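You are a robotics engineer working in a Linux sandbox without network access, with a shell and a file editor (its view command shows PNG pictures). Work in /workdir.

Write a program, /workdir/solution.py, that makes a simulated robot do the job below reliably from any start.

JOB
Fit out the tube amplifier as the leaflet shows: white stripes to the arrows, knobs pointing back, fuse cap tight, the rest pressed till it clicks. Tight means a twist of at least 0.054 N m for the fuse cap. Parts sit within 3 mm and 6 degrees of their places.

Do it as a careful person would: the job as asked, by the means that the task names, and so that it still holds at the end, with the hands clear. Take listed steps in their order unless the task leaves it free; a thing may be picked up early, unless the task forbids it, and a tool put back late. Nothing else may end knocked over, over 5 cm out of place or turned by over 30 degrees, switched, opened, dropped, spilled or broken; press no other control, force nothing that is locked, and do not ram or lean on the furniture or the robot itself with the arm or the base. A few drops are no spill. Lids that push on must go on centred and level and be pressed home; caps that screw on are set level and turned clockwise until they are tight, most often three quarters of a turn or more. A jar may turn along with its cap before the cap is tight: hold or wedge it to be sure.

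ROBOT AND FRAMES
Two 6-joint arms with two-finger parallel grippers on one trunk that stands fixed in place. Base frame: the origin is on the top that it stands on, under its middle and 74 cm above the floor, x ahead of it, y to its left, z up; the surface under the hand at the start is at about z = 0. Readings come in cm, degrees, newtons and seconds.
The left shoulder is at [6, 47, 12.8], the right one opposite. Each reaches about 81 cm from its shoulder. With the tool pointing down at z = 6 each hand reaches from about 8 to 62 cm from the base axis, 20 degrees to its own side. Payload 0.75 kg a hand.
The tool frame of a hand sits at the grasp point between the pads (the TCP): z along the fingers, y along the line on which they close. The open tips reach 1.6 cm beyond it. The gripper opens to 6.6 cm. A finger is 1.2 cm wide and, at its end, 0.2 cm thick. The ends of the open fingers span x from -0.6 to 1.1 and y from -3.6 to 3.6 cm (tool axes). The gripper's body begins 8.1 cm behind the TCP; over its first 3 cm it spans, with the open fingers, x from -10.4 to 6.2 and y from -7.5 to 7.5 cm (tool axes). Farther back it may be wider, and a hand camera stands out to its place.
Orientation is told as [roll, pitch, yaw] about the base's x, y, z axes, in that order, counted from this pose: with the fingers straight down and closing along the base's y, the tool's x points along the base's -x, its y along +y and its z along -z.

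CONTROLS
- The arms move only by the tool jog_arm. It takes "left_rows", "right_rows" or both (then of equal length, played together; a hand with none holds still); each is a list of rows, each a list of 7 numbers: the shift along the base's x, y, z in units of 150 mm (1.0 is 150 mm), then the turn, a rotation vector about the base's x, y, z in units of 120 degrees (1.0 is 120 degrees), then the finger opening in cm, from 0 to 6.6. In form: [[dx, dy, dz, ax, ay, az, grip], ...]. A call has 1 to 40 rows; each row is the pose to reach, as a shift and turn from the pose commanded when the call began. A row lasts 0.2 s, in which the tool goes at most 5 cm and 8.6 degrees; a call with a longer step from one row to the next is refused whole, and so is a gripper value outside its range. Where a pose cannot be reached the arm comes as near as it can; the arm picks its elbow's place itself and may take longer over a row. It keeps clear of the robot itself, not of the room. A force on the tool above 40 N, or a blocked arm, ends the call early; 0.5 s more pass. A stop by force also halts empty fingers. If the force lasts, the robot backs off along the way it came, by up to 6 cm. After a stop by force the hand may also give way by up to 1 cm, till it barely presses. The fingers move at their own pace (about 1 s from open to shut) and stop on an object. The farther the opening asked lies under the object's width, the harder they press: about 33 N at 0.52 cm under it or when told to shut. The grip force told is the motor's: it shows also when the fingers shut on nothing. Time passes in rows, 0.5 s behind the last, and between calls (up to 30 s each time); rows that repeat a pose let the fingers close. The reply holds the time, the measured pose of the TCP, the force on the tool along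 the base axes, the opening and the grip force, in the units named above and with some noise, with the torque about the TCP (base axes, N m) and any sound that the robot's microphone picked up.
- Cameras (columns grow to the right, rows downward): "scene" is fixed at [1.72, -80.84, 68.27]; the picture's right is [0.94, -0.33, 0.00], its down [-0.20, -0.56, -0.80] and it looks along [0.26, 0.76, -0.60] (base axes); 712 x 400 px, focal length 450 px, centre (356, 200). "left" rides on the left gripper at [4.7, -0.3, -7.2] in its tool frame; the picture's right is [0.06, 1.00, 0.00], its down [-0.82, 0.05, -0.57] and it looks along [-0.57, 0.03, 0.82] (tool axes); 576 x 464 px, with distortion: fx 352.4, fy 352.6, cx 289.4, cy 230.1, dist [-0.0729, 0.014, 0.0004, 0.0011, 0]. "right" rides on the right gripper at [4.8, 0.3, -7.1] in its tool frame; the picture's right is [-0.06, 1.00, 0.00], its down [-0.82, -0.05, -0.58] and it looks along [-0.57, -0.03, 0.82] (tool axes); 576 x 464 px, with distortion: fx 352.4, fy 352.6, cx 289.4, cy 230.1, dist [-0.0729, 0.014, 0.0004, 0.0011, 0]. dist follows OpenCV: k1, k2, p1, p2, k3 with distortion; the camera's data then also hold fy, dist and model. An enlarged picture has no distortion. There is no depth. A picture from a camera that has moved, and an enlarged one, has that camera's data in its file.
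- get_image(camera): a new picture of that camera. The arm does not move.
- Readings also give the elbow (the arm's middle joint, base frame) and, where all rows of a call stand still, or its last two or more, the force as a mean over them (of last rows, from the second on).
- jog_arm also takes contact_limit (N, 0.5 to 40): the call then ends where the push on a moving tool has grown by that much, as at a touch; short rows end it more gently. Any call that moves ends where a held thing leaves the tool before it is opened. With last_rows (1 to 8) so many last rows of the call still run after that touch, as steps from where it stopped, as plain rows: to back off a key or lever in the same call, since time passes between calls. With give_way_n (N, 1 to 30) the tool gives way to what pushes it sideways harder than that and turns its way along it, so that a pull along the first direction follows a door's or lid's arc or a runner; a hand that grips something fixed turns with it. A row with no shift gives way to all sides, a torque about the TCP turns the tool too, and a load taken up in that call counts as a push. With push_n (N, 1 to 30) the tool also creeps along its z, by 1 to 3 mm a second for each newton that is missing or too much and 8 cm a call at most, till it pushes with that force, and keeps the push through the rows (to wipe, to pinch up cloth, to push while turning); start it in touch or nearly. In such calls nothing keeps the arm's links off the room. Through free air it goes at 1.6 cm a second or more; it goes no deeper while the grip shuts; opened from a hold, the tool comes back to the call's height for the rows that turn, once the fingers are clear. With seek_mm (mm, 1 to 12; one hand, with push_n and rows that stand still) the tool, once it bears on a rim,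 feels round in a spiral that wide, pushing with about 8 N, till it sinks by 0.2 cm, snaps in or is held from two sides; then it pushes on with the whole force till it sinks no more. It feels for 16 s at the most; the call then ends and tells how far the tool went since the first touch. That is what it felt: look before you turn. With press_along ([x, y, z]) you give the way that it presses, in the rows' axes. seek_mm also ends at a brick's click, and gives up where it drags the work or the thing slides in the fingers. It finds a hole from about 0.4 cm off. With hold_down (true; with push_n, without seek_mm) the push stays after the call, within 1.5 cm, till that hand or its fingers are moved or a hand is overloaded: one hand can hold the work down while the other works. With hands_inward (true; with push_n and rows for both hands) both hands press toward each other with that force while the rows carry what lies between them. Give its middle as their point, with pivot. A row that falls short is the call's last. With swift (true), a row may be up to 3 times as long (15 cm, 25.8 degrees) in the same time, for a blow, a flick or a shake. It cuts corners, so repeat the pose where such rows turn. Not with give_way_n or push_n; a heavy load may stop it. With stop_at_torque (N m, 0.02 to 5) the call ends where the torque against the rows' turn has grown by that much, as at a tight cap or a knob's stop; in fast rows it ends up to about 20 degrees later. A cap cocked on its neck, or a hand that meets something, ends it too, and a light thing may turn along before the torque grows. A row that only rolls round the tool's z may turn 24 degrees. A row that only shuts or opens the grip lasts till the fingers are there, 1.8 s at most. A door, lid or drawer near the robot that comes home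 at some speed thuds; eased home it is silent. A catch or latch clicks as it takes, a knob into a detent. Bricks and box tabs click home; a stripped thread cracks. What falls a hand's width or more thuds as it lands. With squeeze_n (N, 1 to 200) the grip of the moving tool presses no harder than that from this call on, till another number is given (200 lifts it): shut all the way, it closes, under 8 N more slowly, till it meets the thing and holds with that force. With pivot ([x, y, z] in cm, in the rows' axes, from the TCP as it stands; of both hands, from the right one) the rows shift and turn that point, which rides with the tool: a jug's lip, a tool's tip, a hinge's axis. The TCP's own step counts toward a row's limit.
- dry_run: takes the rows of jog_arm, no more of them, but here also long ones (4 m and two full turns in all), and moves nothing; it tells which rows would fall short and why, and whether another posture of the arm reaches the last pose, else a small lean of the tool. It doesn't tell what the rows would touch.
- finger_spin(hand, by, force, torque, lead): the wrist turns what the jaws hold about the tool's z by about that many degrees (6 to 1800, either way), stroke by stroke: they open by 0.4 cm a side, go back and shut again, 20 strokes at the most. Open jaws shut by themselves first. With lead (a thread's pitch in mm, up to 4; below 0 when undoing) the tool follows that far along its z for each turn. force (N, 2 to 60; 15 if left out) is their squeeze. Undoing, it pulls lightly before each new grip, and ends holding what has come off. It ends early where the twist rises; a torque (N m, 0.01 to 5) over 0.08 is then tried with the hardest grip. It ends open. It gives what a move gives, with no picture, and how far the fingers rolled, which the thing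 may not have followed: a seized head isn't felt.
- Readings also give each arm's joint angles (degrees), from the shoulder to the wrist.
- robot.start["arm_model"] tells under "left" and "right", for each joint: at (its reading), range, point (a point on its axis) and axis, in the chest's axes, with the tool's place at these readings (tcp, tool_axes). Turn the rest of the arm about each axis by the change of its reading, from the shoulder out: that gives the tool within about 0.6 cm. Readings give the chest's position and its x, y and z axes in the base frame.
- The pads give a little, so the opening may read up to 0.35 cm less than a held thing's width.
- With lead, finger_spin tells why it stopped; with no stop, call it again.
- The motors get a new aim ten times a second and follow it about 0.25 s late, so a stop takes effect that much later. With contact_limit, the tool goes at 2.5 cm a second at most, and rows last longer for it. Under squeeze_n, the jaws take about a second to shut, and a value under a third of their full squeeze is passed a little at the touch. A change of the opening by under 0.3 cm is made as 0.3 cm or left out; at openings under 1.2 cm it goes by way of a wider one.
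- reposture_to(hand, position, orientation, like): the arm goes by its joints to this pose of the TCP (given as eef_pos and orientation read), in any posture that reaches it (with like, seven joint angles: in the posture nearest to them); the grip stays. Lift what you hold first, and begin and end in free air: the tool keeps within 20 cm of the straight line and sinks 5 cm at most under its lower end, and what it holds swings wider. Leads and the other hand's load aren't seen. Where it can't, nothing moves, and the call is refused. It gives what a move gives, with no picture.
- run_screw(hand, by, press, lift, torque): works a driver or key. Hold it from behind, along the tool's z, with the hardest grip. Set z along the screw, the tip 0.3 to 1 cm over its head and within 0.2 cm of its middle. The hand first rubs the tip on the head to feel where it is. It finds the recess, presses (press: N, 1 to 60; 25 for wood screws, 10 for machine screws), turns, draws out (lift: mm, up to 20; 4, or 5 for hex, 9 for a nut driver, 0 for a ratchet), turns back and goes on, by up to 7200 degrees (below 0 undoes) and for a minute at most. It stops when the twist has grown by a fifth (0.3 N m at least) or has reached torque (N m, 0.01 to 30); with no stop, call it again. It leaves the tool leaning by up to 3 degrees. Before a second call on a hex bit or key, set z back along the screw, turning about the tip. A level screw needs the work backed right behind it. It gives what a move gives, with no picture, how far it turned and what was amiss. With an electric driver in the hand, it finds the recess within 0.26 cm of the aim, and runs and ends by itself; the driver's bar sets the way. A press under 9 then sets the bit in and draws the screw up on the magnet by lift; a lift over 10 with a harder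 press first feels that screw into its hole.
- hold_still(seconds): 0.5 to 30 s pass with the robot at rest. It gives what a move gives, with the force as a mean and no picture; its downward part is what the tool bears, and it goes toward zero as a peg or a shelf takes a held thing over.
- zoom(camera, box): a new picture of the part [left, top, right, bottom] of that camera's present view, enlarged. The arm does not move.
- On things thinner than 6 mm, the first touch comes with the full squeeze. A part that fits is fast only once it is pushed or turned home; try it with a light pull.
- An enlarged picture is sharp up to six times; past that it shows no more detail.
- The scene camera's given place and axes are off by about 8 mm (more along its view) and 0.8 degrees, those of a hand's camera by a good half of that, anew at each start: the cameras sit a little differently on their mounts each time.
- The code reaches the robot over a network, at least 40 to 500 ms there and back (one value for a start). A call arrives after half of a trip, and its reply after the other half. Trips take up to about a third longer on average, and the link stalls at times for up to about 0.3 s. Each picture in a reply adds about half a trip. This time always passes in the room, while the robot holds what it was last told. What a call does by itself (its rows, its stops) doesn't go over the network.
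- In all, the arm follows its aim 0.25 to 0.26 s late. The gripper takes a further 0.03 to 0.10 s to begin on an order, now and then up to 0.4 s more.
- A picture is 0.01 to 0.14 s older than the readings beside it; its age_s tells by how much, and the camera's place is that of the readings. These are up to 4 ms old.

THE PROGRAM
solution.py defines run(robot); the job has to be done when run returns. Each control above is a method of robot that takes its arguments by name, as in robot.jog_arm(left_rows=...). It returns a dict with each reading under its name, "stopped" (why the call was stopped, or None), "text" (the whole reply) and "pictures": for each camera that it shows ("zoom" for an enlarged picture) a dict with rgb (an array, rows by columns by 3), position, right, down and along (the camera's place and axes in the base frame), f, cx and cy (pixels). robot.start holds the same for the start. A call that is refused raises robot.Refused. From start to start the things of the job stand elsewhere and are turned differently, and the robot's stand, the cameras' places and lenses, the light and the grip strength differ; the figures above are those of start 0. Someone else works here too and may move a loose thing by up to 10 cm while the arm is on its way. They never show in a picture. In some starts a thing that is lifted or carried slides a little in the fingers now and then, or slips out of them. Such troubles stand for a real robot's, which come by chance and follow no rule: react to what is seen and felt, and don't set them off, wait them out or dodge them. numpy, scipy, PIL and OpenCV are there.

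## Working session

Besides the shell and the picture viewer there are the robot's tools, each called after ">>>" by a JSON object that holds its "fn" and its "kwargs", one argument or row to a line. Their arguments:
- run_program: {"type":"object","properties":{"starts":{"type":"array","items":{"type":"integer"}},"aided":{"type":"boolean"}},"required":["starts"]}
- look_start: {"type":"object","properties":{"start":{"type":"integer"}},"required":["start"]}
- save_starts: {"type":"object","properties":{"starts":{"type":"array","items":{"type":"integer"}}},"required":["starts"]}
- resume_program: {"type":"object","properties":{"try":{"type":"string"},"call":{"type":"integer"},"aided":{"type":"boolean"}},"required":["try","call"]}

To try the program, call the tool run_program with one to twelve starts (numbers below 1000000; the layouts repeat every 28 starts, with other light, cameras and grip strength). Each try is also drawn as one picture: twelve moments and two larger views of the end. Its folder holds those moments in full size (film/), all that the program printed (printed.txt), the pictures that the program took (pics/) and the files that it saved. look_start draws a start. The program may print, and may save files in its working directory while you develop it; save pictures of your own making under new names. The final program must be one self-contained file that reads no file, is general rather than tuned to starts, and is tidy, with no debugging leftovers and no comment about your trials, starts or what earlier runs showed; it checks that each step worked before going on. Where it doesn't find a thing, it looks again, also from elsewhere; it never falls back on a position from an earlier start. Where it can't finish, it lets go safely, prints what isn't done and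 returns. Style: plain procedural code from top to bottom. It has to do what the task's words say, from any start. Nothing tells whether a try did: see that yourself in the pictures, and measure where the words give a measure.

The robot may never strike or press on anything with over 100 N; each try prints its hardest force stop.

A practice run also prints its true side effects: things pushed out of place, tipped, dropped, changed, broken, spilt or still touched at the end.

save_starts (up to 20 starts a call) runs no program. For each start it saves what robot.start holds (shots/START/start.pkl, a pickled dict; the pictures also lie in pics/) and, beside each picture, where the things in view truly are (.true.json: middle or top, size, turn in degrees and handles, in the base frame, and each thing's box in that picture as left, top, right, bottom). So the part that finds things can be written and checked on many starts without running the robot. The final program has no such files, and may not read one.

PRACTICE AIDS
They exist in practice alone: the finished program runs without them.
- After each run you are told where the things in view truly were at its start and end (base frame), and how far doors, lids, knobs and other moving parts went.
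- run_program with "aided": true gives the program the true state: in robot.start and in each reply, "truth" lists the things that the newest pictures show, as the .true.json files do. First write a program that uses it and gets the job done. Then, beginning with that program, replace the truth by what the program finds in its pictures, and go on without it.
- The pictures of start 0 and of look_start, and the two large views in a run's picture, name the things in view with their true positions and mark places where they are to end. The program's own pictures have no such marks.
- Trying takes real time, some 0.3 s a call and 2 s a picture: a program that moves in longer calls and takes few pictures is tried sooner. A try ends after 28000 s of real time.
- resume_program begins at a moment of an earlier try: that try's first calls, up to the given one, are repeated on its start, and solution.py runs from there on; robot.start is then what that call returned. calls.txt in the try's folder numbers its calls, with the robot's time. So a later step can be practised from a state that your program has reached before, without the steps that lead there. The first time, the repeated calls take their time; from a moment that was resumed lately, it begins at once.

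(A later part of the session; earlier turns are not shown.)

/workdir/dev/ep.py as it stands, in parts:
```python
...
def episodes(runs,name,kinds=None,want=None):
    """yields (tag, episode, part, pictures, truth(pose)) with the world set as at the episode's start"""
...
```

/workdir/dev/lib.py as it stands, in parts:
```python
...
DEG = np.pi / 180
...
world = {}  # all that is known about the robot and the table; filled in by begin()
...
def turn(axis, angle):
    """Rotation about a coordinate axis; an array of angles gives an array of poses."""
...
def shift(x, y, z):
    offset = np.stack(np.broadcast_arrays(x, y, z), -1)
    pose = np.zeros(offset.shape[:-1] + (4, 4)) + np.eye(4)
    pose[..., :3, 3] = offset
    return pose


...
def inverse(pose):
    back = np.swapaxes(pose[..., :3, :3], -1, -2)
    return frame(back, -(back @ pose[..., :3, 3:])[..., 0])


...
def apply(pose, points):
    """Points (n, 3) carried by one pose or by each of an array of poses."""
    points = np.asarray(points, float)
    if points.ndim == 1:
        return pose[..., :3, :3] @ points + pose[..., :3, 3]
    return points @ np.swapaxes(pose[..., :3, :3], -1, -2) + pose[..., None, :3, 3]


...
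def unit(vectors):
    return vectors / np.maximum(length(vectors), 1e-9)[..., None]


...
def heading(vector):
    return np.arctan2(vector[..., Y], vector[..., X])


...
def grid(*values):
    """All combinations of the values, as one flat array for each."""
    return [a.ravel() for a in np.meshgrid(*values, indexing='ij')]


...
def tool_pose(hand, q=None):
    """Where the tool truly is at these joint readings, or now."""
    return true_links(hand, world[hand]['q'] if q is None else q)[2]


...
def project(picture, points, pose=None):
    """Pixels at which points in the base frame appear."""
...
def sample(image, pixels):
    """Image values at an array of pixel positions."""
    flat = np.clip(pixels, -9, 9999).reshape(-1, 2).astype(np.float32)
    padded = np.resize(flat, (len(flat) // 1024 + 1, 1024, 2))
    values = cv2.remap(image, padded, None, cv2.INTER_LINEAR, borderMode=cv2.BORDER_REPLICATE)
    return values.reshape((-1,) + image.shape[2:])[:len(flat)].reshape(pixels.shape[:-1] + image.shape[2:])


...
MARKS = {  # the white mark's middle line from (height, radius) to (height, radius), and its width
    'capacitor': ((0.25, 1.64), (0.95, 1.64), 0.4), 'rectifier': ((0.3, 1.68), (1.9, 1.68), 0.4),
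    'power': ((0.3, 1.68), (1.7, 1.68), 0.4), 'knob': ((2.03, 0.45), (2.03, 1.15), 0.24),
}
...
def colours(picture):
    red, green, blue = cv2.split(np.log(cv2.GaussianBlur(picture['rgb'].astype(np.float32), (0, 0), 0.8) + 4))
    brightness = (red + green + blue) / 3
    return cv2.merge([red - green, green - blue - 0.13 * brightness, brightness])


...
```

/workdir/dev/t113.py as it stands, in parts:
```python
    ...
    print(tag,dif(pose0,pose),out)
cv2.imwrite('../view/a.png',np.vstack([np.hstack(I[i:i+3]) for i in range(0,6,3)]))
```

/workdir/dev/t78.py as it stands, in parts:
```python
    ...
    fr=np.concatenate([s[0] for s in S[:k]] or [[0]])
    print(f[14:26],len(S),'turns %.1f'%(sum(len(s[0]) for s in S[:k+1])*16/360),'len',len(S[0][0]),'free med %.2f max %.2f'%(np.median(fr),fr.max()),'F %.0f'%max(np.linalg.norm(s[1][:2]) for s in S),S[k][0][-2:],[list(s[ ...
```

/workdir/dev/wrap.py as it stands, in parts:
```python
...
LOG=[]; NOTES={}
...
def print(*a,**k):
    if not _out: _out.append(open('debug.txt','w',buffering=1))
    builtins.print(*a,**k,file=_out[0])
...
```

>>> {"fn": "run_program", "kwargs": {
  "starts": [1,4,6,10,13,16,18,21,24,26],
  "aided": true
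}}

```text
start 1: the program ran to its end; ended at 609 s after 233 calls; force stops 0; side effects: none; picture: runs/054_start1/film.png
truly, at the start (base frame, cm): amplifier chassis middle [22.5, -8.0, 5.9], turned -90.0 degrees; filter capacitor middle [8.6, 30.9, 1.8], turned -49.0 degrees; brown-based rectifier tube middle [37.1, -5.8, 2.1], turned -132.0 degrees; black-based power tube middle [39.3, 1.3, 1.6], turned -138.0 degrees; black-based power tube middle [40.4, 15.3, 1.6], turned -104.0 degrees; small preamp tube middle [38.2, 6.5, 1.0], turned 8.0 degrees; small preamp tube middle [30.8, 33.0, 1.0], turned -134.0 degrees; tube shield middle [37.4, -26.4, 1.4], turned -163.0 degrees; tube shield middle [42.9, -45.6, 1.4], turned -82.0 degrees; fuse cap middle [45.1, -35.7, 1.4], turned -107.0 degrees; pilot lamp jewel middle [9.4, -24.0, 0.9], turned 140.0 degrees; pointer knob middle [20.0, -29.5, 1.0], turned 65.0 degrees; drilled tube block middle [22.5, 20.1, 1.0], turned -67.0 degrees; amplifier leaflet middle [54.7, -5.0, 13.3], turned -90.0 degrees
truly, at the end (base frame, cm): amplifier chassis middle [22.5, -8.0, 5.9], turned -90.0 degrees; glass fuse middle [15.6, 17.1, 2.0], turned -67.0 degrees; filter capacitor middle [8.6, 30.9, 1.8], turned -49.0 degrees; brown-based rectifier tube middle [37.1, -5.8, 2.1], turned -132.0 degrees; black-based power tube middle [39.3, 1.3, 1.6], turned -138.0 degrees; black-based power tube middle [40.4, 15.3, 1.6], turned -104.0 degrees; small preamp tube middle [38.2, 6.5, 1.0], turned 8.0 degrees; small preamp tube middle [30.8, 33.0, 1.0], turned -134.0 degrees; tube shield middle [37.4, -26.4, 1.4], turned -163.0 degrees; tube shield middle [42.9, -45.6, 1.4], turned -82.0 degrees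; fuse cap middle [45.1, -35.7, 1.4], turned -107.0 degrees; pilot lamp jewel middle [9.4, -24.0, 0.9], turned 140.0 degrees; pointer knob middle [15.9, 3.5, 6.6], turned -90.0 degrees; pointer knob middle [15.9, -4.0, 6.6], turned -89.0 degrees; drilled tube block middle [22.5, 20.1, 1.0], turned -67.0 degrees
calls 234 cpu 97 rss 286

start 4: the program ran to its end; ended at 818 s after 296 calls; force stops 0; side effects: none; picture: runs/054_start4/film.png
truly, at the start (base frame, cm): amplifier chassis middle [34.7, -1.4, 5.9], turned -90.0 degrees; filter capacitor middle [13.9, 19.1, 1.8], turned -146.0 degrees; brown-based rectifier tube middle [28.2, 38.8, 2.1], turned 122.0 degrees; black-based power tube middle [21.7, 34.2, 4.8], turned 144.0 degrees; black-based power tube middle [42.1, 35.5, 1.6], turned 164.0 degrees; small preamp tube middle [15.4, 33.3, 1.0], turned 102.0 degrees; small preamp tube middle [43.1, 22.5, 1.0], turned -82.0 degrees; tube shield middle [25.5, -29.5, 1.4], turned -12.0 degrees; tube shield middle [9.3, -33.1, 1.4], turned -15.0 degrees; fuse cap middle [19.3, -32.9, 1.4], turned 84.0 degrees; pilot lamp jewel middle [20.6, 6.5, 0.9], turned 23.0 degrees; pointer knob middle [41.1, -26.7, 1.0], turned 139.0 degrees; pointer knob middle [51.7, -21.2, 1.0], turned 85.0 degrees; drilled tube block middle [29.0, 24.5, 1.0], turned -90.0 degrees; amplifier leaflet middle [60.4, 6.9, 13.3], turned -89.0 degrees
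truly, at the end (base frame, cm): amplifier chassis middle [34.7, -1.4, 5.9], turned -90.0 degrees; filter capacitor middle [13.9, 19.1, 1.8], turned -146.0 degrees; brown-based rectifier tube middle [28.2, 38.8, 2.1], turned 122.0 degrees; black-based power tube middle [21.7, 34.2, 4.8], turned 144.0 degrees; black-based power tube middle [42.1, 35.5, 1.6], turned 164.0 degrees; small preamp tube middle [15.4, 33.3, 1.0], turned 102.0 degrees; small preamp tube middle [43.1, 22.5, 1.0], turned -82.0 degrees; tube shield middle [25.5, -29.5, 1.4], turned -12.0 degrees; tube shield middle [9.3, -33.1, 1.4], turned -15.0 degrees; fuse cap middle [19.3, -32.9, 1.4], turned 84.0 degrees; pilot lamp jewel middle [20.6, 6.5, 0.9], turned 23.0 degrees; pointer knob middle [28.1, 2.6, 6.6], turned -91.0 degrees; pointer knob middle [28.1, 10.1, 6.6], turned -91.0 degrees; drilled tube block middle [29.0, 24.5, 1.0], turned -90.0 degrees
knob: the knob is not where it was | calls 297 cpu 153 rss 317

start 6: the program ran to its end; ended at 666 s after 248 calls; force stops 0; side effects: none; picture: runs/054_start6/film.png
truly, at the start (base frame, cm): amplifier chassis middle [27.5, 2.0, 5.9], turned -90.0 degrees; filter capacitor middle [28.9, 33.1, 4.9], turned -90.0 degrees; brown-based rectifier tube middle [44.7, 37.1, 2.1], turned 16.0 degrees; black-based power tube middle [44.2, 13.7, 1.6], turned 82.0 degrees; black-based power tube middle [6.6, 22.8, 1.6], turned 135.0 degrees; small preamp tube middle [19.0, 39.5, 1.0], turned 167.0 degrees; small preamp tube middle [24.1, 40.8, 1.0], turned -146.0 degrees; tube shield middle [46.0, 5.5, 1.4], turned -172.0 degrees; tube shield middle [45.6, -12.4, 1.4], turned 99.0 degrees; fuse cap middle [13.1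, -33.6, 1.4], turned 30.0 degrees; pilot lamp jewel middle [22.9, -23.3, 0.9], turned -59.0 degrees; pointer knob middle [5.5, -9.6, 1.0], turned -32.0 degrees; pointer knob middle [29.4, -29.8, 1.0], turned 140.0 degrees; drilled tube block middle [29.0, 29.5, 1.0], turned -90.0 degrees; amplifier leaflet middle [61.5, -3.2, 13.3], turned -87.0 degrees
truly, at the end (base frame, cm): amplifier chassis middle [27.5, 2.0, 5.9], turned -90.0 degrees; filter capacitor middle [28.9, 33.1, 4.9], turned -90.0 degrees; brown-based rectifier tube middle [44.7, 37.1, 2.1], turned 16.0 degrees; black-based power tube middle [44.2, 13.7, 1.6], turned 82.0 degrees; black-based power tube middle [6.6, 22.8, 1.6], turned 135.0 degrees; small preamp tube middle [19.0, 39.5, 1.0], turned 167.0 degrees; small preamp tube middle [24.1, 40.8, 1.0], turned -146.0 degrees; tube shield middle [46.0, 5.5, 1.4], turned -172.0 degrees; tube shield middle [45.6, -12.4, 1.4], turned 99.0 degrees; fuse cap middle [13.1, -33.6, 1.4], turned 30.0 degrees; pilot lamp jewel middle [22.9, -23.3, 0.9], turned -59.0 degrees; pointer knob middle [20.9, 6.0, 6.6], turned -90.0 degrees; pointer knob middle [20.9, 13.5, 6.6], turned -90.0 degrees; drilled tube block middle [29.0, 29.5, 1.0], turned -90.0 degrees
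calls 249 cpu 91 rss 277

start 10: the program ran to its end; ended at 640 s after 243 calls; force stops 0; side effects: none; picture: runs/054_start10/film.png
truly, at the start (base frame, cm): amplifier chassis middle [32.5, -8.0, 5.9], turned -90.0 degrees; filter capacitor middle [16.9, 35.3, 1.8], turned 95.0 degrees; brown-based rectifier tube middle [44.2, 34.6, 2.1], turned 42.0 degrees; black-based power tube middle [14.4, 16.6, 1.6], turned -176.0 degrees; black-based power tube middle [56.6, 18.0, 1.6], turned -46.0 degrees; small preamp tube middle [45.2, 10.0, 1.0], turned -142.0 degrees; small preamp tube middle [49.6, 6.5, 1.0], turned -4.0 degrees; tube shield middle [46.9, -27.7, 1.4], turned -105.0 degrees; tube shield middle [30.3, -34.6, 1.4], turned 77.0 degrees; fuse cap middle [17.9, -39.8, 1.4], turned 141.0 degrees; pilot lamp jewel middle [37.8, -31.3, 0.9], turned -108.0 degrees; pointer knob middle [49.5, -15.7, 1.0], turned -141.0 degrees; pointer knob middle [17.8, -29.9, 1.0], turned -143.0 degrees; drilled tube block middle [34.0, 19.5, 1.0], turned -90.0 degrees; amplifier leaflet middle [66.3, -11.3, 13.3], turned -90.0 degrees
truly, at the end (base frame, cm): amplifier chassis middle [32.5, -8.0, 5.9], turned -90.0 degrees; filter capacitor middle [16.9, 35.3, 1.8], turned 95.0 degrees; brown-based rectifier tube middle [44.2, 34.6, 2.1], turned 42.0 degrees; black-based power tube middle [14.4, 16.6, 1.6], turned -176.0 degrees; black-based power tube middle [56.6, 18.0, 1.6], turned -46.0 degrees; small preamp tube middle [49.6, 6.5, 1.0], turned -4.0 degrees; tube shield middle [46.9, -27.7, 1.4], turned -105.0 degrees; tube shield middle [30.3, -34.6, 1.4], turned 77.0 degrees; fuse cap middle [17.9, -39.8, 1.4], turned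 141.0 degrees; pilot lamp jewel middle [37.8, -31.3, 0.9], turned -108.0 degrees; pointer knob middle [25.9, 3.5, 6.6], turned -89.0 degrees; pointer knob middle [25.9, -4.0, 6.6], turned -91.0 degrees; drilled tube block middle [34.0, 19.5, 1.0], turned -90.0 degrees
calls 244 cpu 96 rss 278

start 13: the program ran to its end; ended at 613 s after 246 calls; force stops 0; side effects: none; picture: runs/054_start13/film.png
truly, at the start (base frame, cm): amplifier chassis middle [18.2, -7.8, 5.9], turned -93.0 degrees; filter capacitor middle [-2.6, 14.2, 1.8], turned 25.0 degrees; brown-based rectifier tube middle [33.6, 22.4, 2.1], turned -144.0 degrees; black-based power tube middle [24.4, 31.2, 1.6], turned 88.0 degrees; black-based power tube middle [-0.1, 25.8, 1.6], turned -131.0 degrees; small preamp tube middle [20.6, 33.9, 1.0], turned -168.0 degrees; small preamp tube middle [6.2, 7.7, 1.0], turned 142.0 degrees; tube shield middle [26.3, -41.8, 1.4], turned 161.0 degrees; tube shield middle [32.7, -29.3, 1.4], turned -170.0 degrees; fuse cap middle [39.7, -44.9, 1.4], turned 2.0 degrees; pilot lamp jewel middle [-0.8, -8.6, 0.9], turned 0.0 degrees; pointer knob middle [24.9, -28.5, 1.0], turned 120.0 degrees; pointer knob middle [2.5, -30.8, 1.0], turned -43.0 degrees; amplifier leaflet middle [50.8, -5.0, 13.3], turned -89.0 degrees; drilled tube block middle [19.0, 19.5, 1.0], turned -90.0 degrees
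truly, at the end (base frame, cm): amplifier chassis middle [18.2, -7.8, 5.9], turned -93.0 degrees; filter capacitor middle [-2.6, 14.2, 1.8], turned 25.0 degrees; brown-based rectifier tube middle [33.6, 22.4, 2.1], turned -144.0 degrees; black-based power tube middle [24.4, 31.2, 1.6], turned 88.0 degrees; black-based power tube middle [-0.1, 25.8, 1.6], turned -131.0 degrees; small preamp tube middle [20.6, 33.9, 1.0], turned -168.0 degrees; small preamp tube middle [6.2, 7.7, 1.0], turned 142.0 degrees; tube shield middle [26.3, -41.8, 1.4], turned 161.0 degrees; tube shield middle [32.7, -29.3, 1.4], turned -170.0 degrees; fuse cap middle [39.7, -44.9, 1.4], turned 2.0 degrees; pilot lamp jewel middle [-0.8, -8.6, 0.9], turned 0.0 degrees; pointer knob middle [12.3, 4.1, 6.6], turned -94.0 degrees; pointer knob middle [11.9, -3.4, 6.6], turned -93.0 degrees; drilled tube block middle [19.0, 19.5, 1.0], turned -90.0 degrees
calls 247 cpu 89 rss 277

start 16: the program ran to its end; ended at 654 s after 253 calls; force stops 0; side effects: none; picture: runs/054_start16/film.png
truly, at the start (base frame, cm): amplifier chassis middle [27.5, -3.0, 5.9], turned -90.0 degrees; filter capacitor middle [49.6, 15.2, 1.8], turned -177.0 degrees; brown-based rectifier tube middle [46.9, 33.8, 2.1], turned -134.0 degrees; black-based power tube middle [33.5, 39.6, 1.6], turned -43.0 degrees; black-based power tube middle [0.7, 10.5, 1.6], turned 116.0 degrees; small preamp tube middle [14.2, 4.7, 1.0], turned 73.0 degrees; small preamp tube middle [52.4, 26.6, 1.1], turned -33.0 degrees; tube shield middle [11.6, -3.5, 1.4], turned 152.0 degrees; tube shield middle [10.4, -16.6, 1.4], turned 99.0 degrees; fuse cap middle [18.3, -34.3, 1.4], turned -82.0 degrees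; pilot lamp jewel middle [0.6, -18.5, 0.9], turned -64.0 degrees; pointer knob middle [41.0, -24.9, 1.0], turned 137.0 degrees; pointer knob middle [29.9, -28.7, 1.0], turned -5.0 degrees; drilled tube block middle [29.0, 24.5, 1.0], turned -90.0 degrees; amplifier leaflet middle [61.0, -13.4, 13.3], turned -92.0 degrees
truly, at the end (base frame, cm): amplifier chassis middle [27.5, -3.0, 5.9], turned -90.0 degrees; filter capacitor middle [49.6, 15.2, 1.8], turned -177.0 degrees; brown-based rectifier tube middle [46.9, 33.8, 2.1], turned -134.0 degrees; black-based power tube middle [0.7, 10.5, 1.6], turned 116.0 degrees; small preamp tube middle [14.2, 4.7, 1.0], turned 73.0 degrees; small preamp tube middle [52.4, 26.6, 1.1], turned -33.0 degrees; tube shield middle [11.6, -3.5, 1.4], turned 152.0 degrees; tube shield middle [10.4, -16.6, 1.4], turned 99.0 degrees; fuse cap middle [18.3, -34.3, 1.4], turned -82.0 degrees; pilot lamp jewel middle [0.6, -18.5, 0.9], turned -64.0 degrees; pointer knob middle [20.9, 8.5, 6.6], turned -91.0 degrees; pointer knob middle [20.9, 1.0, 6.6], turned -91.0 degrees; drilled tube block middle [29.0, 24.5, 1.0], turned -90.0 degrees
calls 254 cpu 90 rss 277

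start 18: the program ran to its end; ended at 640 s after 237 calls; force stops 0; side effects: none; picture: runs/054_start18/film.png
truly, at the start (base frame, cm): amplifier chassis middle [27.2, -5.2, 5.9], turned -89.0 degrees; filter capacitor middle [33.5, 42.9, 1.8], turned -67.0 degrees; brown-based rectifier tube middle [44.8, 34.9, 2.1], turned 60.0 degrees; black-based power tube middle [43.8, 3.7, 1.6], turned -113.0 degrees; black-based power tube middle [15.0, 31.4, 1.6], turned -128.0 degrees; small preamp tube middle [38.8, 15.6, 1.0], turned -7.0 degrees; small preamp tube middle [19.8, 25.4, 1.0], turned -149.0 degrees; tube shield middle [11.6, -13.9, 1.4], turned 90.0 degrees; tube shield middle [34.8, -26.0, 1.4], turned 7.0 degrees; fuse cap middle [23.8, -35.7, 1.4], turned 169.0 degrees; pilot lamp jewel middle [31.2, -35.2, 0.9], turned 74.0 degrees; pointer knob middle [23.0, -26.3, 1.0], turned -89.0 degrees; pointer knob middle [17.1, -32.4, 1.0], turned 108.0 degrees; drilled tube block middle [31.4, 24.3, 1.0], turned -90.0 degrees; amplifier leaflet middle [62.5, 1.1, 13.3], turned -89.0 degrees
truly, at the end (base frame, cm): amplifier chassis middle [27.2, -5.2, 5.9], turned -89.0 degrees; filter capacitor middle [33.5, 42.9, 1.8], turned -67.0 degrees; brown-based rectifier tube middle [44.8, 34.9, 2.1], turned 60.0 degrees; black-based power tube middle [43.8, 3.7, 1.6], turned -113.0 degrees; black-based power tube middle [15.0, 31.4, 1.6], turned -128.0 degrees; small preamp tube middle [38.8, 15.6, 1.0], turned -7.0 degrees; small preamp tube middle [19.8, 25.4, 1.0], turned -149.0 degrees; tube shield middle [11.6, -13.9, 1.4], turned 90.0 degrees; tube shield middle [34.8, -26.0, 1.4], turned 7.0 degrees; fuse cap middle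 [23.8, -35.7, 1.4], turned 169.0 degrees; pilot lamp jewel middle [31.2, -35.2, 0.9], turned 74.0 degrees; pointer knob middle [20.4, 6.2, 6.6], turned -89.0 degrees; pointer knob middle [20.5, -1.3, 6.6], turned -89.0 degrees; drilled tube block middle [31.4, 24.3, 1.0], turned -90.0 degrees
calls 238 cpu 94 rss 276

start 21: the program ran to its end; ended at 634 s after 247 calls; force stops 0; side effects: none; picture: runs/054_start21/film.png
truly, at the start (base frame, cm): amplifier chassis middle [38.8, -8.4, 5.9], turned -92.0 degrees; filter capacitor middle [13.6, 17.3, 1.8], turned 94.0 degrees; brown-based rectifier tube middle [19.6, 5.5, 2.1], turned -68.0 degrees; black-based power tube middle [27.1, 34.2, 1.6], turned 117.0 degrees; black-based power tube middle [7.2, 28.2, 1.6], turned 130.0 degrees; small preamp tube middle [45.0, 20.0, 1.0], turned -8.0 degrees; small preamp tube middle [43.8, 27.9, 1.0], turned 1.0 degrees; tube shield middle [23.7, -36.2, 1.4], turned -155.0 degrees; tube shield middle [38.9, -46.7, 1.4], turned 14.0 degrees; pilot lamp jewel middle [13.1, -17.4, 0.9], turned -173.0 degrees; pointer knob middle [41.8, -31.6, 1.0], turned -70.0 degrees; pointer knob middle [31.7, -33.4, 1.0], turned -147.0 degrees; drilled tube block middle [34.0, 19.5, 1.0], turned -90.0 degrees; amplifier leaflet middle [64.2, -20.2, 13.3], turned -84.0 degrees
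truly, at the end (base frame, cm): amplifier chassis middle [38.8, -8.4, 5.9], turned -92.0 degrees; filter capacitor middle [13.6, 17.3, 1.8], turned 94.0 degrees; brown-based rectifier tube middle [19.6, 5.5, 2.1], turned -68.0 degrees; black-based power tube middle [27.1, 34.2, 1.6], turned 117.0 degrees; black-based power tube middle [7.2, 28.2, 1.6], turned 130.0 degrees; small preamp tube middle [45.0, 20.0, 1.0], turned -8.0 degrees; tube shield middle [23.7, -36.2, 1.4], turned -155.0 degrees; tube shield middle [38.9, -46.7, 1.4], turned 14.0 degrees; fuse cap middle [15.2, -36.3, 1.4], turned 152.0 degrees; pilot lamp jewel middle [13.1, -17.4, 0.9], turned -173.0 degrees; pointer knob middle [32.3, -4.1, 6.6], turned -92.0 degrees; pointer knob middle [32.6, 3.4, 6.6], turned -92.0 degrees; drilled tube block middle [34.0, 19.5, 1.0], turned -90.0 degrees
calls 248 cpu 94 rss 291

start 24: the program ran to its end; ended at 573 s after 237 calls; force stops 0; side effects: none; picture: runs/054_start24/film.png
truly, at the start (base frame, cm): amplifier chassis middle [32.5, 2.0, 5.9], turned -90.0 degrees; filter capacitor middle [14.7, 33.2, 1.8], turned -30.0 degrees; brown-based rectifier tube middle [53.8, 38.0, 2.1], turned 21.0 degrees; black-based power tube middle [21.7, 29.5, 1.6], turned -179.0 degrees; black-based power tube middle [47.3, 6.7, 1.6], turned 7.0 degrees; small preamp tube middle [27.2, 42.2, 1.0], turned 89.0 degrees; small preamp tube middle [25.5, 21.1, 1.0], turned 3.0 degrees; tube shield middle [17.7, -31.5, 1.4], turned 173.0 degrees; tube shield middle [14.4, -7.6, 1.4], turned -34.0 degrees; fuse cap middle [45.4, -40.8, 1.4], turned -22.0 degrees; pilot lamp jewel middle [30.7, -34.8, 0.9], turned -116.0 degrees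; pointer knob middle [37.7, -17.6, 1.0], turned 158.0 degrees; pointer knob middle [30.7, -23.4, 1.0], turned 102.0 degrees; drilled tube block middle [34.0, 29.5, 1.0], turned -90.0 degrees; amplifier leaflet middle [64.7, 5.8, 13.3], turned -91.0 degrees
truly, at the end (base frame, cm): amplifier chassis middle [32.5, 2.0, 5.9], turned -90.0 degrees; glass fuse middle [26.5, 29.5, 2.0], turned -90.0 degrees; filter capacitor middle [14.7, 33.2, 1.8], turned -30.0 degrees; brown-based rectifier tube middle [53.8, 38.0, 2.1], turned 21.0 degrees; black-based power tube middle [21.7, 29.5, 1.6], turned -179.0 degrees; black-based power tube middle [47.3, 6.7, 1.6], turned 7.0 degrees; small preamp tube middle [27.2, 42.2, 1.0], turned 89.0 degrees; small preamp tube middle [25.5, 21.1, 1.0], turned 3.0 degrees; tube shield middle [17.7, -31.5, 1.4], turned 173.0 degrees; tube shield middle [14.4, -7.6, 1.4], turned -34.0 degrees; fuse cap middle [45.4, -40.8, 1.4], turned -22.0 degrees; pilot lamp jewel middle [30.7, -34.8, 0.9], turned -116.0 degrees; pointer knob middle [25.9, 6.0, 6.6], turned -89.0 degrees; pointer knob middle [25.9, 13.5, 6.6], turned -90.0 degrees; drilled tube block middle [34.0, 29.5, 1.0], turned -90.0 degrees
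calls 238 cpu 98 rss 277

start 26: the program ran to its end; ended at 593 s after 246 calls; force stops 0; side effects: none; picture: runs/054_start26/film.png
truly, at the start (base frame, cm): amplifier chassis middle [20.1, -8.5, 5.9], turned -92.0 degrees; filter capacitor middle [45.7, 21.6, 1.8], turned -179.0 degrees; brown-based rectifier tube middle [51.5, 14.5, 2.1], turned -166.0 degrees; black-based power tube middle [36.4, 8.1, 1.6], turned -107.0 degrees; black-based power tube middle [42.2, -14.1, 1.6], turned 23.0 degrees; small preamp tube middle [26.0, 33.3, 1.0], turned 19.0 degrees; small preamp tube middle [44.2, -8.5, 1.0], turned -49.0 degrees; tube shield middle [38.0, -30.5, 1.4], turned 19.0 degrees; tube shield middle [7.4, -29.3, 1.4], turned 164.0 degrees; fuse cap middle [54.9, -42.4, 1.4], turned 157.0 degrees; pilot lamp jewel middle [35.4, -23.4, 0.9], turned -150.0 degrees; pointer knob middle [39.7, -4.0, 1.0], turned -111.0 degrees; pointer knob middle [24.0, -43.0, 1.0], turned -99.0 degrees; drilled tube block middle [31.5, 21.3, 1.0], turned -106.0 degrees; amplifier leaflet middle [65.2, -15.2, 13.3], turned -89.0 degrees
truly, at the end (base frame, cm): amplifier chassis middle [20.1, -8.5, 5.9], turned -92.0 degrees; filter capacitor middle [45.7, 21.6, 1.8], turned -179.0 degrees; brown-based rectifier tube middle [51.5, 14.5, 2.1], turned -166.0 degrees; black-based power tube middle [36.4, 8.1, 1.6], turned -107.0 degrees; black-based power tube middle [42.2, -14.1, 1.6], turned 23.0 degrees; small preamp tube middle [26.0, 33.3, 1.0], turned 19.0 degrees; small preamp tube middle [44.2, -8.5, 1.0], turned -49.0 degrees; tube shield middle [38.0, -30.5, 1.4], turned 19.0 degrees; tube shield middle [7.4, -29.3, 1.4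], turned 164.0 degrees; fuse cap middle [54.9, -42.4, 1.4], turned 157.0 degrees; pilot lamp jewel middle [35.4, -23.4, 0.9], turned -150.0 degrees; pointer knob middle [13.9, 3.2, 6.6], turned -92.0 degrees; pointer knob middle [13.7, -4.3, 6.6], turned -93.0 degrees; drilled tube block middle [31.5, 21.3, 1.0], turned -106.0 degrees
calls 247 cpu 87 rss 277
```

```bash
cd /workdir/dev; cat > t115.py <<'EOF'
from ep import *
import pickle
def bar(pose,picture):
    along, across = np.linspace(0.3, 0.95, 14), np.linspace(-0.3, 0.3, 61)
    points = apply(pose, np.stack(np.broadcast_arrays(along[:, None], across, MARKS['knob'][0][0]), -1))
    light = sample(colours(picture)[..., 2], project(picture, points))
    dark, bright = np.percentile(light, (25, 88))
    white = np.clip(3 * (light - dark) / max(bright - dark, 0.1) - 1, 0, 1)
    middles = white @ across / (white.sum(1) + 1e-9)
    line = np.polyfit(along, middles, 1)
    return line[0]/DEG,np.abs(middles - np.polyval(line, along)).max(),(white.mean(1)>.25).sum(),bright-dark
def true_yaw(e):
    r=world['robot']; ch=[t for x in r.LOG if isinstance(x[2],dict) for t in x[2].get('truth') or [] if 'chassis' in t['name']][0]
    c=[t for x in r.LOG[e['call']+1:e['end']+1] if isinstance(x[2],dict) for t in x[2].get('truth') or [] if t['name'].startswith('pointer') and t['centre'][2]>7]
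    return (c[-1]['yaw']-ch['yaw'],c[-1]['tilt']) if c else (None,None)
if __name__=='__main__':
  for tag,e,part,P,truth in episodes('054_*','survey_knob'):
    holder=part['holder']; tool=tool_pose(holder,P[-1]['stance'][holder][0])
    for p in P: p['pose']=tool@inverse(tool_pose(holder,p['stance'][holder][0]))@p['pose']
    pose=tool@part['in_tool']; y,t=true_yaw(e)
    bel=heading((inverse(world['chassis'])@pose)[:3,X])/DEG-90
    out=[]
    for p in P:
        v=unit(apply(inverse(pose),p['pose'][:3,3])); s,res,n,c=bar(pose,p)
        out.append(f"({np.arccos(v[2])/DEG:.0f},{heading(v)/DEG:.0f}) {s:.1f}" + (f"!{n}" if n<14 else ''))
    print(tag,f'true-bel {y-bel:.1f} tilt {t} beltilt {np.arccos(pose[2,2])/DEG:.1f}',' '.join(out))
EOF
OMP_NUM_THREADS=1 timeout 570 python3 t115.py
```

```text
054/1:108 true-bel -0.1 tilt 0 beltilt 1.4 (40,-2) -1.0 (38,163) -0.2 (49,28) 1.0 (40,-2) -1.4 (48,43) 1.2 (40,-2) -0.4 (59,13) 0.6 (27,7) -3.7
054/1:185 true-bel 1.2 tilt 1 beltilt 0.4 (47,-3) 0.1 (20,57) 0.8 (39,29) 0.3 (48,-2) 0.4 (48,43) -0.0 (19,-16) 0.4 (58,13) 1.7 (12,1) 0.7
054/10:106 true-bel 0.3 tilt 1 beltilt 0.6 (28,119) 12.1!6 (38,-179) -0.1 (28,122) -3.9!12 (29,119) 13.0!6 (38,119) -2.9!13 (28,180) 1.7 (28,120) 6.9!8 (25,144) 0.0
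054/10:185 true-bel 0.1 tilt 1 beltilt 0.7 (49,46) 1.1 (47,-180) -0.2 (48,45) -0.4 (48,45) -0.5 (49,59) 0.5 (38,-165) -3.5 (59,30) 0.1 (26,-155) -0.3
054/13:114 true-bel -1.6 tilt 2 beltilt 0.5 (67,19) 0.3 (39,170) -0.8 (68,19) 0.1 (68,19) 0.0 (28,125) -0.1 (29,-174) -0.8 (67,19) 0.2 (12,159) -0.9
054/13:193 true-bel -0.1 tilt 1 beltilt 0.0 (39,35) 0.8 (29,154) -0.1 (39,35) 0.0 (39,35) 0.1 (39,34) -0.0 (19,154) 0.1 (58,35) 1.5 (12,-174) -0.1
054/16:108 true-bel -0.9 tilt 1 beltilt 1.8 (39,14) 0.3 (66,-179) -0.3!12 (49,29) 0.6 (49,15) -0.8 (48,58) 0.8 (21,-15) -0.9 (50,14) 0.1 (16,20) -0.7
054/16:195 true-bel -0.3 tilt 0 beltilt 1.5 (56,35) 0.3 (40,-174) 0.0 (48,34) -0.9 (47,34) 0.6 (46,65) -0.3 (40,-159) -1.6 (57,35) -1.1 (29,-148) 2.3
054/18:114 true-bel -0.4 tilt 0 beltilt 0.6 (39,12) 0.2 (59,163) 1.3 (39,28) 0.2 (39,-1) -0.4 (20,41) 0.3 (19,-32) -0.8 (59,12) -0.2 (11,-10) -0.5
054/18:189 true-bel 0.5 tilt 1 beltilt 1.3 (47,13) -0.3 (50,163) 2.0 (47,28) 0.3 (38,12) -0.5 (28,28) 0.4 (28,28) 0.4 (56,13) -0.5 (23,-6) 0.0
054/21:114 true-bel 0.4 tilt 0 beltilt 1.0 (39,30) 0.4 (68,-180) -0.4 (39,28) 0.5 (39,29) 0.6 (30,43) 0.7 (20,43) 0.5 (68,30) 2.1 (13,11) 0.2
054/21:199 true-bel -1.0 tilt 0 beltilt 0.1 (29,121) -13.5!8 (48,-179) -0.2 (29,121) -22.8!8 (29,121) -13.1!8 (38,121) -7.6 (39,-179) -2.7 (29,120) -11.2!7 (24,149) -0.1
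054/24:103 true-bel 0.1 tilt 1 beltilt 0.3 (29,59) -0.5 (29,134) 0.4 (38,59) 0.2 (20,58) -0.1 (38,90) -0.2 (20,59) -0.5 (47,59) 1.2 (53,-94) 0.6
054/24:183 true-bel 0.6 tilt 1 beltilt 0.4 (38,16) -2.9 (49,180) 1.4 (48,30) 0.6 (39,16) -3.4 (47,46) 0.4 (38,16) -3.5 (58,30) 0.7 (26,10) -8.4
054/26:109 true-bel 0.7 tilt 1 beltilt 0.6 (38,18) -3.8 (40,168) -1.3 (39,19) -4.5 (38,19) -3.9 (49,139) 0.1 (40,169) -1.7 (58,18) -0.1 (28,162) 0.4
054/26:195 true-bel -0.9 tilt 1 beltilt 0.6 (38,18) -0.7 (39,152) -0.6 (39,17) -0.7 (39,17) -1.0 (39,137) -2.7 (39,17) -1.0 (58,17) -0.9 (27,160) -0.4
054/4:108 true-bel -1.4 tilt 0 beltilt 0.4 (38,59) 2.5 (38,119) -1.1 (38,59) 1.8 (38,59) 2.6 (47,89) -6.6 (38,59) 1.4 (47,59) 3.5!13 (41,-92) -2.8
054/4:241 true-bel -0.9 tilt 1 beltilt 1.2 (59,44) 1.7 (47,-180) 0.3 (49,44) 1.2 (30,57) 0.3 (49,59) 1.2 (66,-149) -17.2 (49,59) 1.4 (26,-150) -0.8
054/6:113 true-bel -0.0 tilt 1 beltilt 2.3 (45,2) -0.5 (11,140) 0.3 (46,32) -0.7 (36,2) 1.0 (37,64) 0.4 (8,-68) 0.4 (46,1) 0.2 (1,-100) -0.2
054/6:193 true-bel -0.5 tilt 1 beltilt 1.9 (49,14) -0.4 (66,165) -0.1!13 (39,28) 0.4 (49,14) 0.5 (40,29) 0.9 (31,14) 0.1 (49,14) 0.4 (16,-9) -0.4
```

```bash
cd /workdir/dev; cat > t116.py <<'EOF'
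from t115 import *
want={'054/24:183':[0,7],'054/26:109':[0,2],'054/4:108':[4,7,0],'054/4:241':[5],'054/1:108':[7],'054/10:185':[5],'054/21:199':[4,5]}
I=[]
for tag,e,part,P,truth in episodes('054_*','survey_knob'):
    if tag not in want: continue
    holder=part['holder']; tool=tool_pose(holder,P[-1]['stance'][holder][0])
    for p in P: p['pose']=tool@inverse(tool_pose(holder,p['stance'][holder][0]))@p['pose']
    pose=tool@part['in_tool']
    for i in want[tag]:
        p=P[i]; a,b=np.linspace(-1.3,1.5,225),np.linspace(-1.4,1.4,225)
        im=sample(p['rgb'],project(p,apply(pose,np.stack(np.broadcast_arrays(a[None],b[:,None],2.03),-1))))[:,:,::-1].copy()
        for x in(.3,.95): cv2.circle(im,(int((x+1.3)*80),112),1,(0,0,255),-1)
        s,res,n,c=bar(pose,p); cv2.putText(im,f'{tag[4:]} {s:.1f} r{res:.3f} c{c:.1f}',(2,12),0,.42,(0,255,255),1); I.append(im)
cv2.imwrite('../view/a.png',np.vstack([np.hstack(I[:6]),np.hstack(I[6:12])]))
EOF
rm -f ../view/a.png; OMP_NUM_THREADS=1 timeout 570 python3 t116.py
```

```text
(no output)
```

View /workdir/view/a.png

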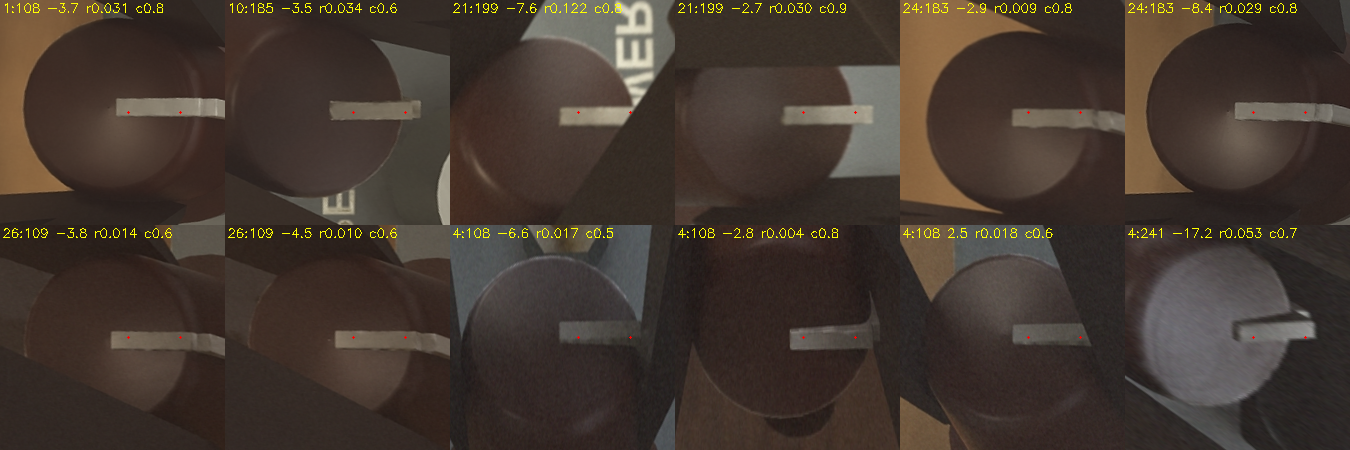

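```bash
cd /workdir/dev; cat > t117.py <<'EOF'
from t115 import *
def new_slant(pose,pictures,sp=4,ss=30,lo=.15,hi=.95,pw=2):
    slant,pitch=grid(np.arange(-8,8.1,.25)*DEG,np.arange(-4,5)*DEG*1.5)
    strip=np.c_[(*grid(np.linspace(lo-.55,hi-.55,17),np.linspace(-.3,.3,41),[0]),)]
    points=apply(pose@shift(.55,0,2.03)@turn(Z,slant)@turn(Y,pitch),strip).reshape(-1,17,41,3)
    sharp=sum((np.abs(np.diff(sample(colours(p)[...,2],project(p,points)).mean(1)))**pw).sum(1) for p in pictures)
    return slant[np.argmax(np.log(sharp)-.01*(slant/DEG/ss)**2*10-.01*(pitch/DEG/sp)**2)]/DEG
if __name__=='__main__':
  R={}
  D=[]
  for name,runs in(('survey_knob','054_*'),('measure_held','054_* 053_*')):
   for tag,e,part,P,truth in episodes(runs,name,['knob']):
    holder=part['holder']; tool=tool_pose(holder,P[-1]['stance'][holder][0])
    for p in P: p['pose']=tool@inverse(tool_pose(holder,p['stance'][holder][0]))@p['pose']
    pose=tool@e['after'][e['index'][0]]['in_tool']; y,t=true_yaw(e)
    if y is None or pose[2,2]<.95: continue
    bel=heading((inverse(world['chassis'])@pose)[:3,X])/DEG-90
    err=(y-bel+180)%360-180
    if name=='survey_knob':
        o=[new_slant(pose,[p])-err for p in P]; R.setdefault('single',[]).extend(o); R.setdefault('oldsingle',[]).extend([bar(pose,p)[0]-err for p in P]); R.setdefault('all',[]).append(new_slant(pose,P)-err)
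        print(tag,np.round(o,1).tolist())
    else:
        R.setdefault('old',[]).append(-err)
        for k,kw in dict(new={},sp2=dict(sp=2),sp8=dict(sp=8),pw3=dict(pw=3),long=dict(lo=.1,hi=1.05)).items(): R.setdefault(k,[]).append(new_slant(pose,P,**kw)-err)
        if abs(err)>1.4: print(tag,'old',round(-err,1),{k:round(v[-1],1) for k,v in R.items() if k not in('single','oldsingle','all','old')})
  for k,v in R.items(): v=np.abs(v); print(k,len(v),'rms %.2f p90 %.2f max %.2f'%(np.sqrt(np.mean(v**2)),np.percentile(v,90),v.max()))
EOF
OMP_NUM_THREADS=1 timeout 570 python3 t117.py | sed 's/np.float64//g'
```

```text
054/1:108 [-1.1, -1.4, 1.4, -0.9, 3.6, -0.6, -0.1, 0.1]
054/1:185 [-1.2, -0.7, -0.5, -0.7, -0.2, -0.7, 1.8, -0.5]
054/10:106 [-3.8, -0.3, -1.3, -2.3, -5.0, -0.5, -3.0, -0.3]
054/10:185 [1.7, 0.2, 0.2, 1.9, -1.6, 0.7, -0.3, -0.8]
054/13:114 [0.6, 0.6, 0.3, 1.8, 2.1, 0.6, 0.3, 0.8]
054/13:193 [-0.1, 0.4, 0.4, 0.6, -0.1, 0.1, -0.6, 0.1]
054/16:108 [1.1, 1.1, 1.9, 0.4, 3.1, 0.1, 0.9, 0.1]
054/16:195 [-0.9, 1.1, 0.1, 1.8, 2.1, 0.8, 0.1, 0.6]
054/18:114 [0.9, -2.4, 2.4, 0.1, 1.9, -1.1, -0.4, -0.1]
054/18:189 [-0.7, -3.0, -1.0, -1.0, 0.0, 0.3, -1.7, -0.2]
054/21:114 [-0.2, -0.2, 1.3, -0.2, 1.6, 0.6, 0.8, -0.2]
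054/21:199 [-2.0, 0.7, -2.5, -1.8, -0.8, 0.5, -1.0, 0.7]
054/24:103 [0.1, -1.9, 0.4, -0.6, 1.6, -1.4, -3.4, -0.6]
054/24:183 [0.1, 0.1, 0.6, -0.6, -0.4, -0.1, 0.9, 0.6]
054/26:109 [-0.7, -1.0, -0.2, -1.2, -2.0, -0.7, -0.7, -0.5]
054/26:195 [0.9, -0.1, 0.9, 1.1, 0.4, 0.9, 1.9, 0.4]
054/4:108 [3.6, 1.1, 2.4, 3.6, -1.9, 2.1, 3.4, -2.6]
054/4:241 [4.6, 0.1, 2.9, 1.9, 2.1, 1.4, 2.1, 1.6]
054/6:113 [0.0, -0.2, 0.5, 0.8, -0.2, 0.5, 0.0, 0.3]
054/6:193 [0.5, -5.0, 1.0, 1.8, 1.5, 0.3, 1.8, 0.0]
053/260:1109 old 3.1 {'new': (-0.1), 'sp2': (-0.4), 'sp8': (-0.1), 'pw3': (-0.1), 'long': (-0.1)}
single 160 rms 1.51 p90 2.36 max 5.04
oldsingle 160 rms 3.55 p90 4.15 max 21.86
all 20 rms 0.44 p90 0.63 max 1.15
old 24 rms 0.87 p90 0.95 max 3.13
new 24 rms 0.33 p90 0.48 max 0.55
sp2 24 rms 0.37 p90 0.53 max 0.67
sp8 24 rms 0.47 p90 0.71 max 1.22
pw3 24 rms 0.41 p90 0.70 max 0.80
long 24 rms 0.48 p90 0.78 max 1.22
```

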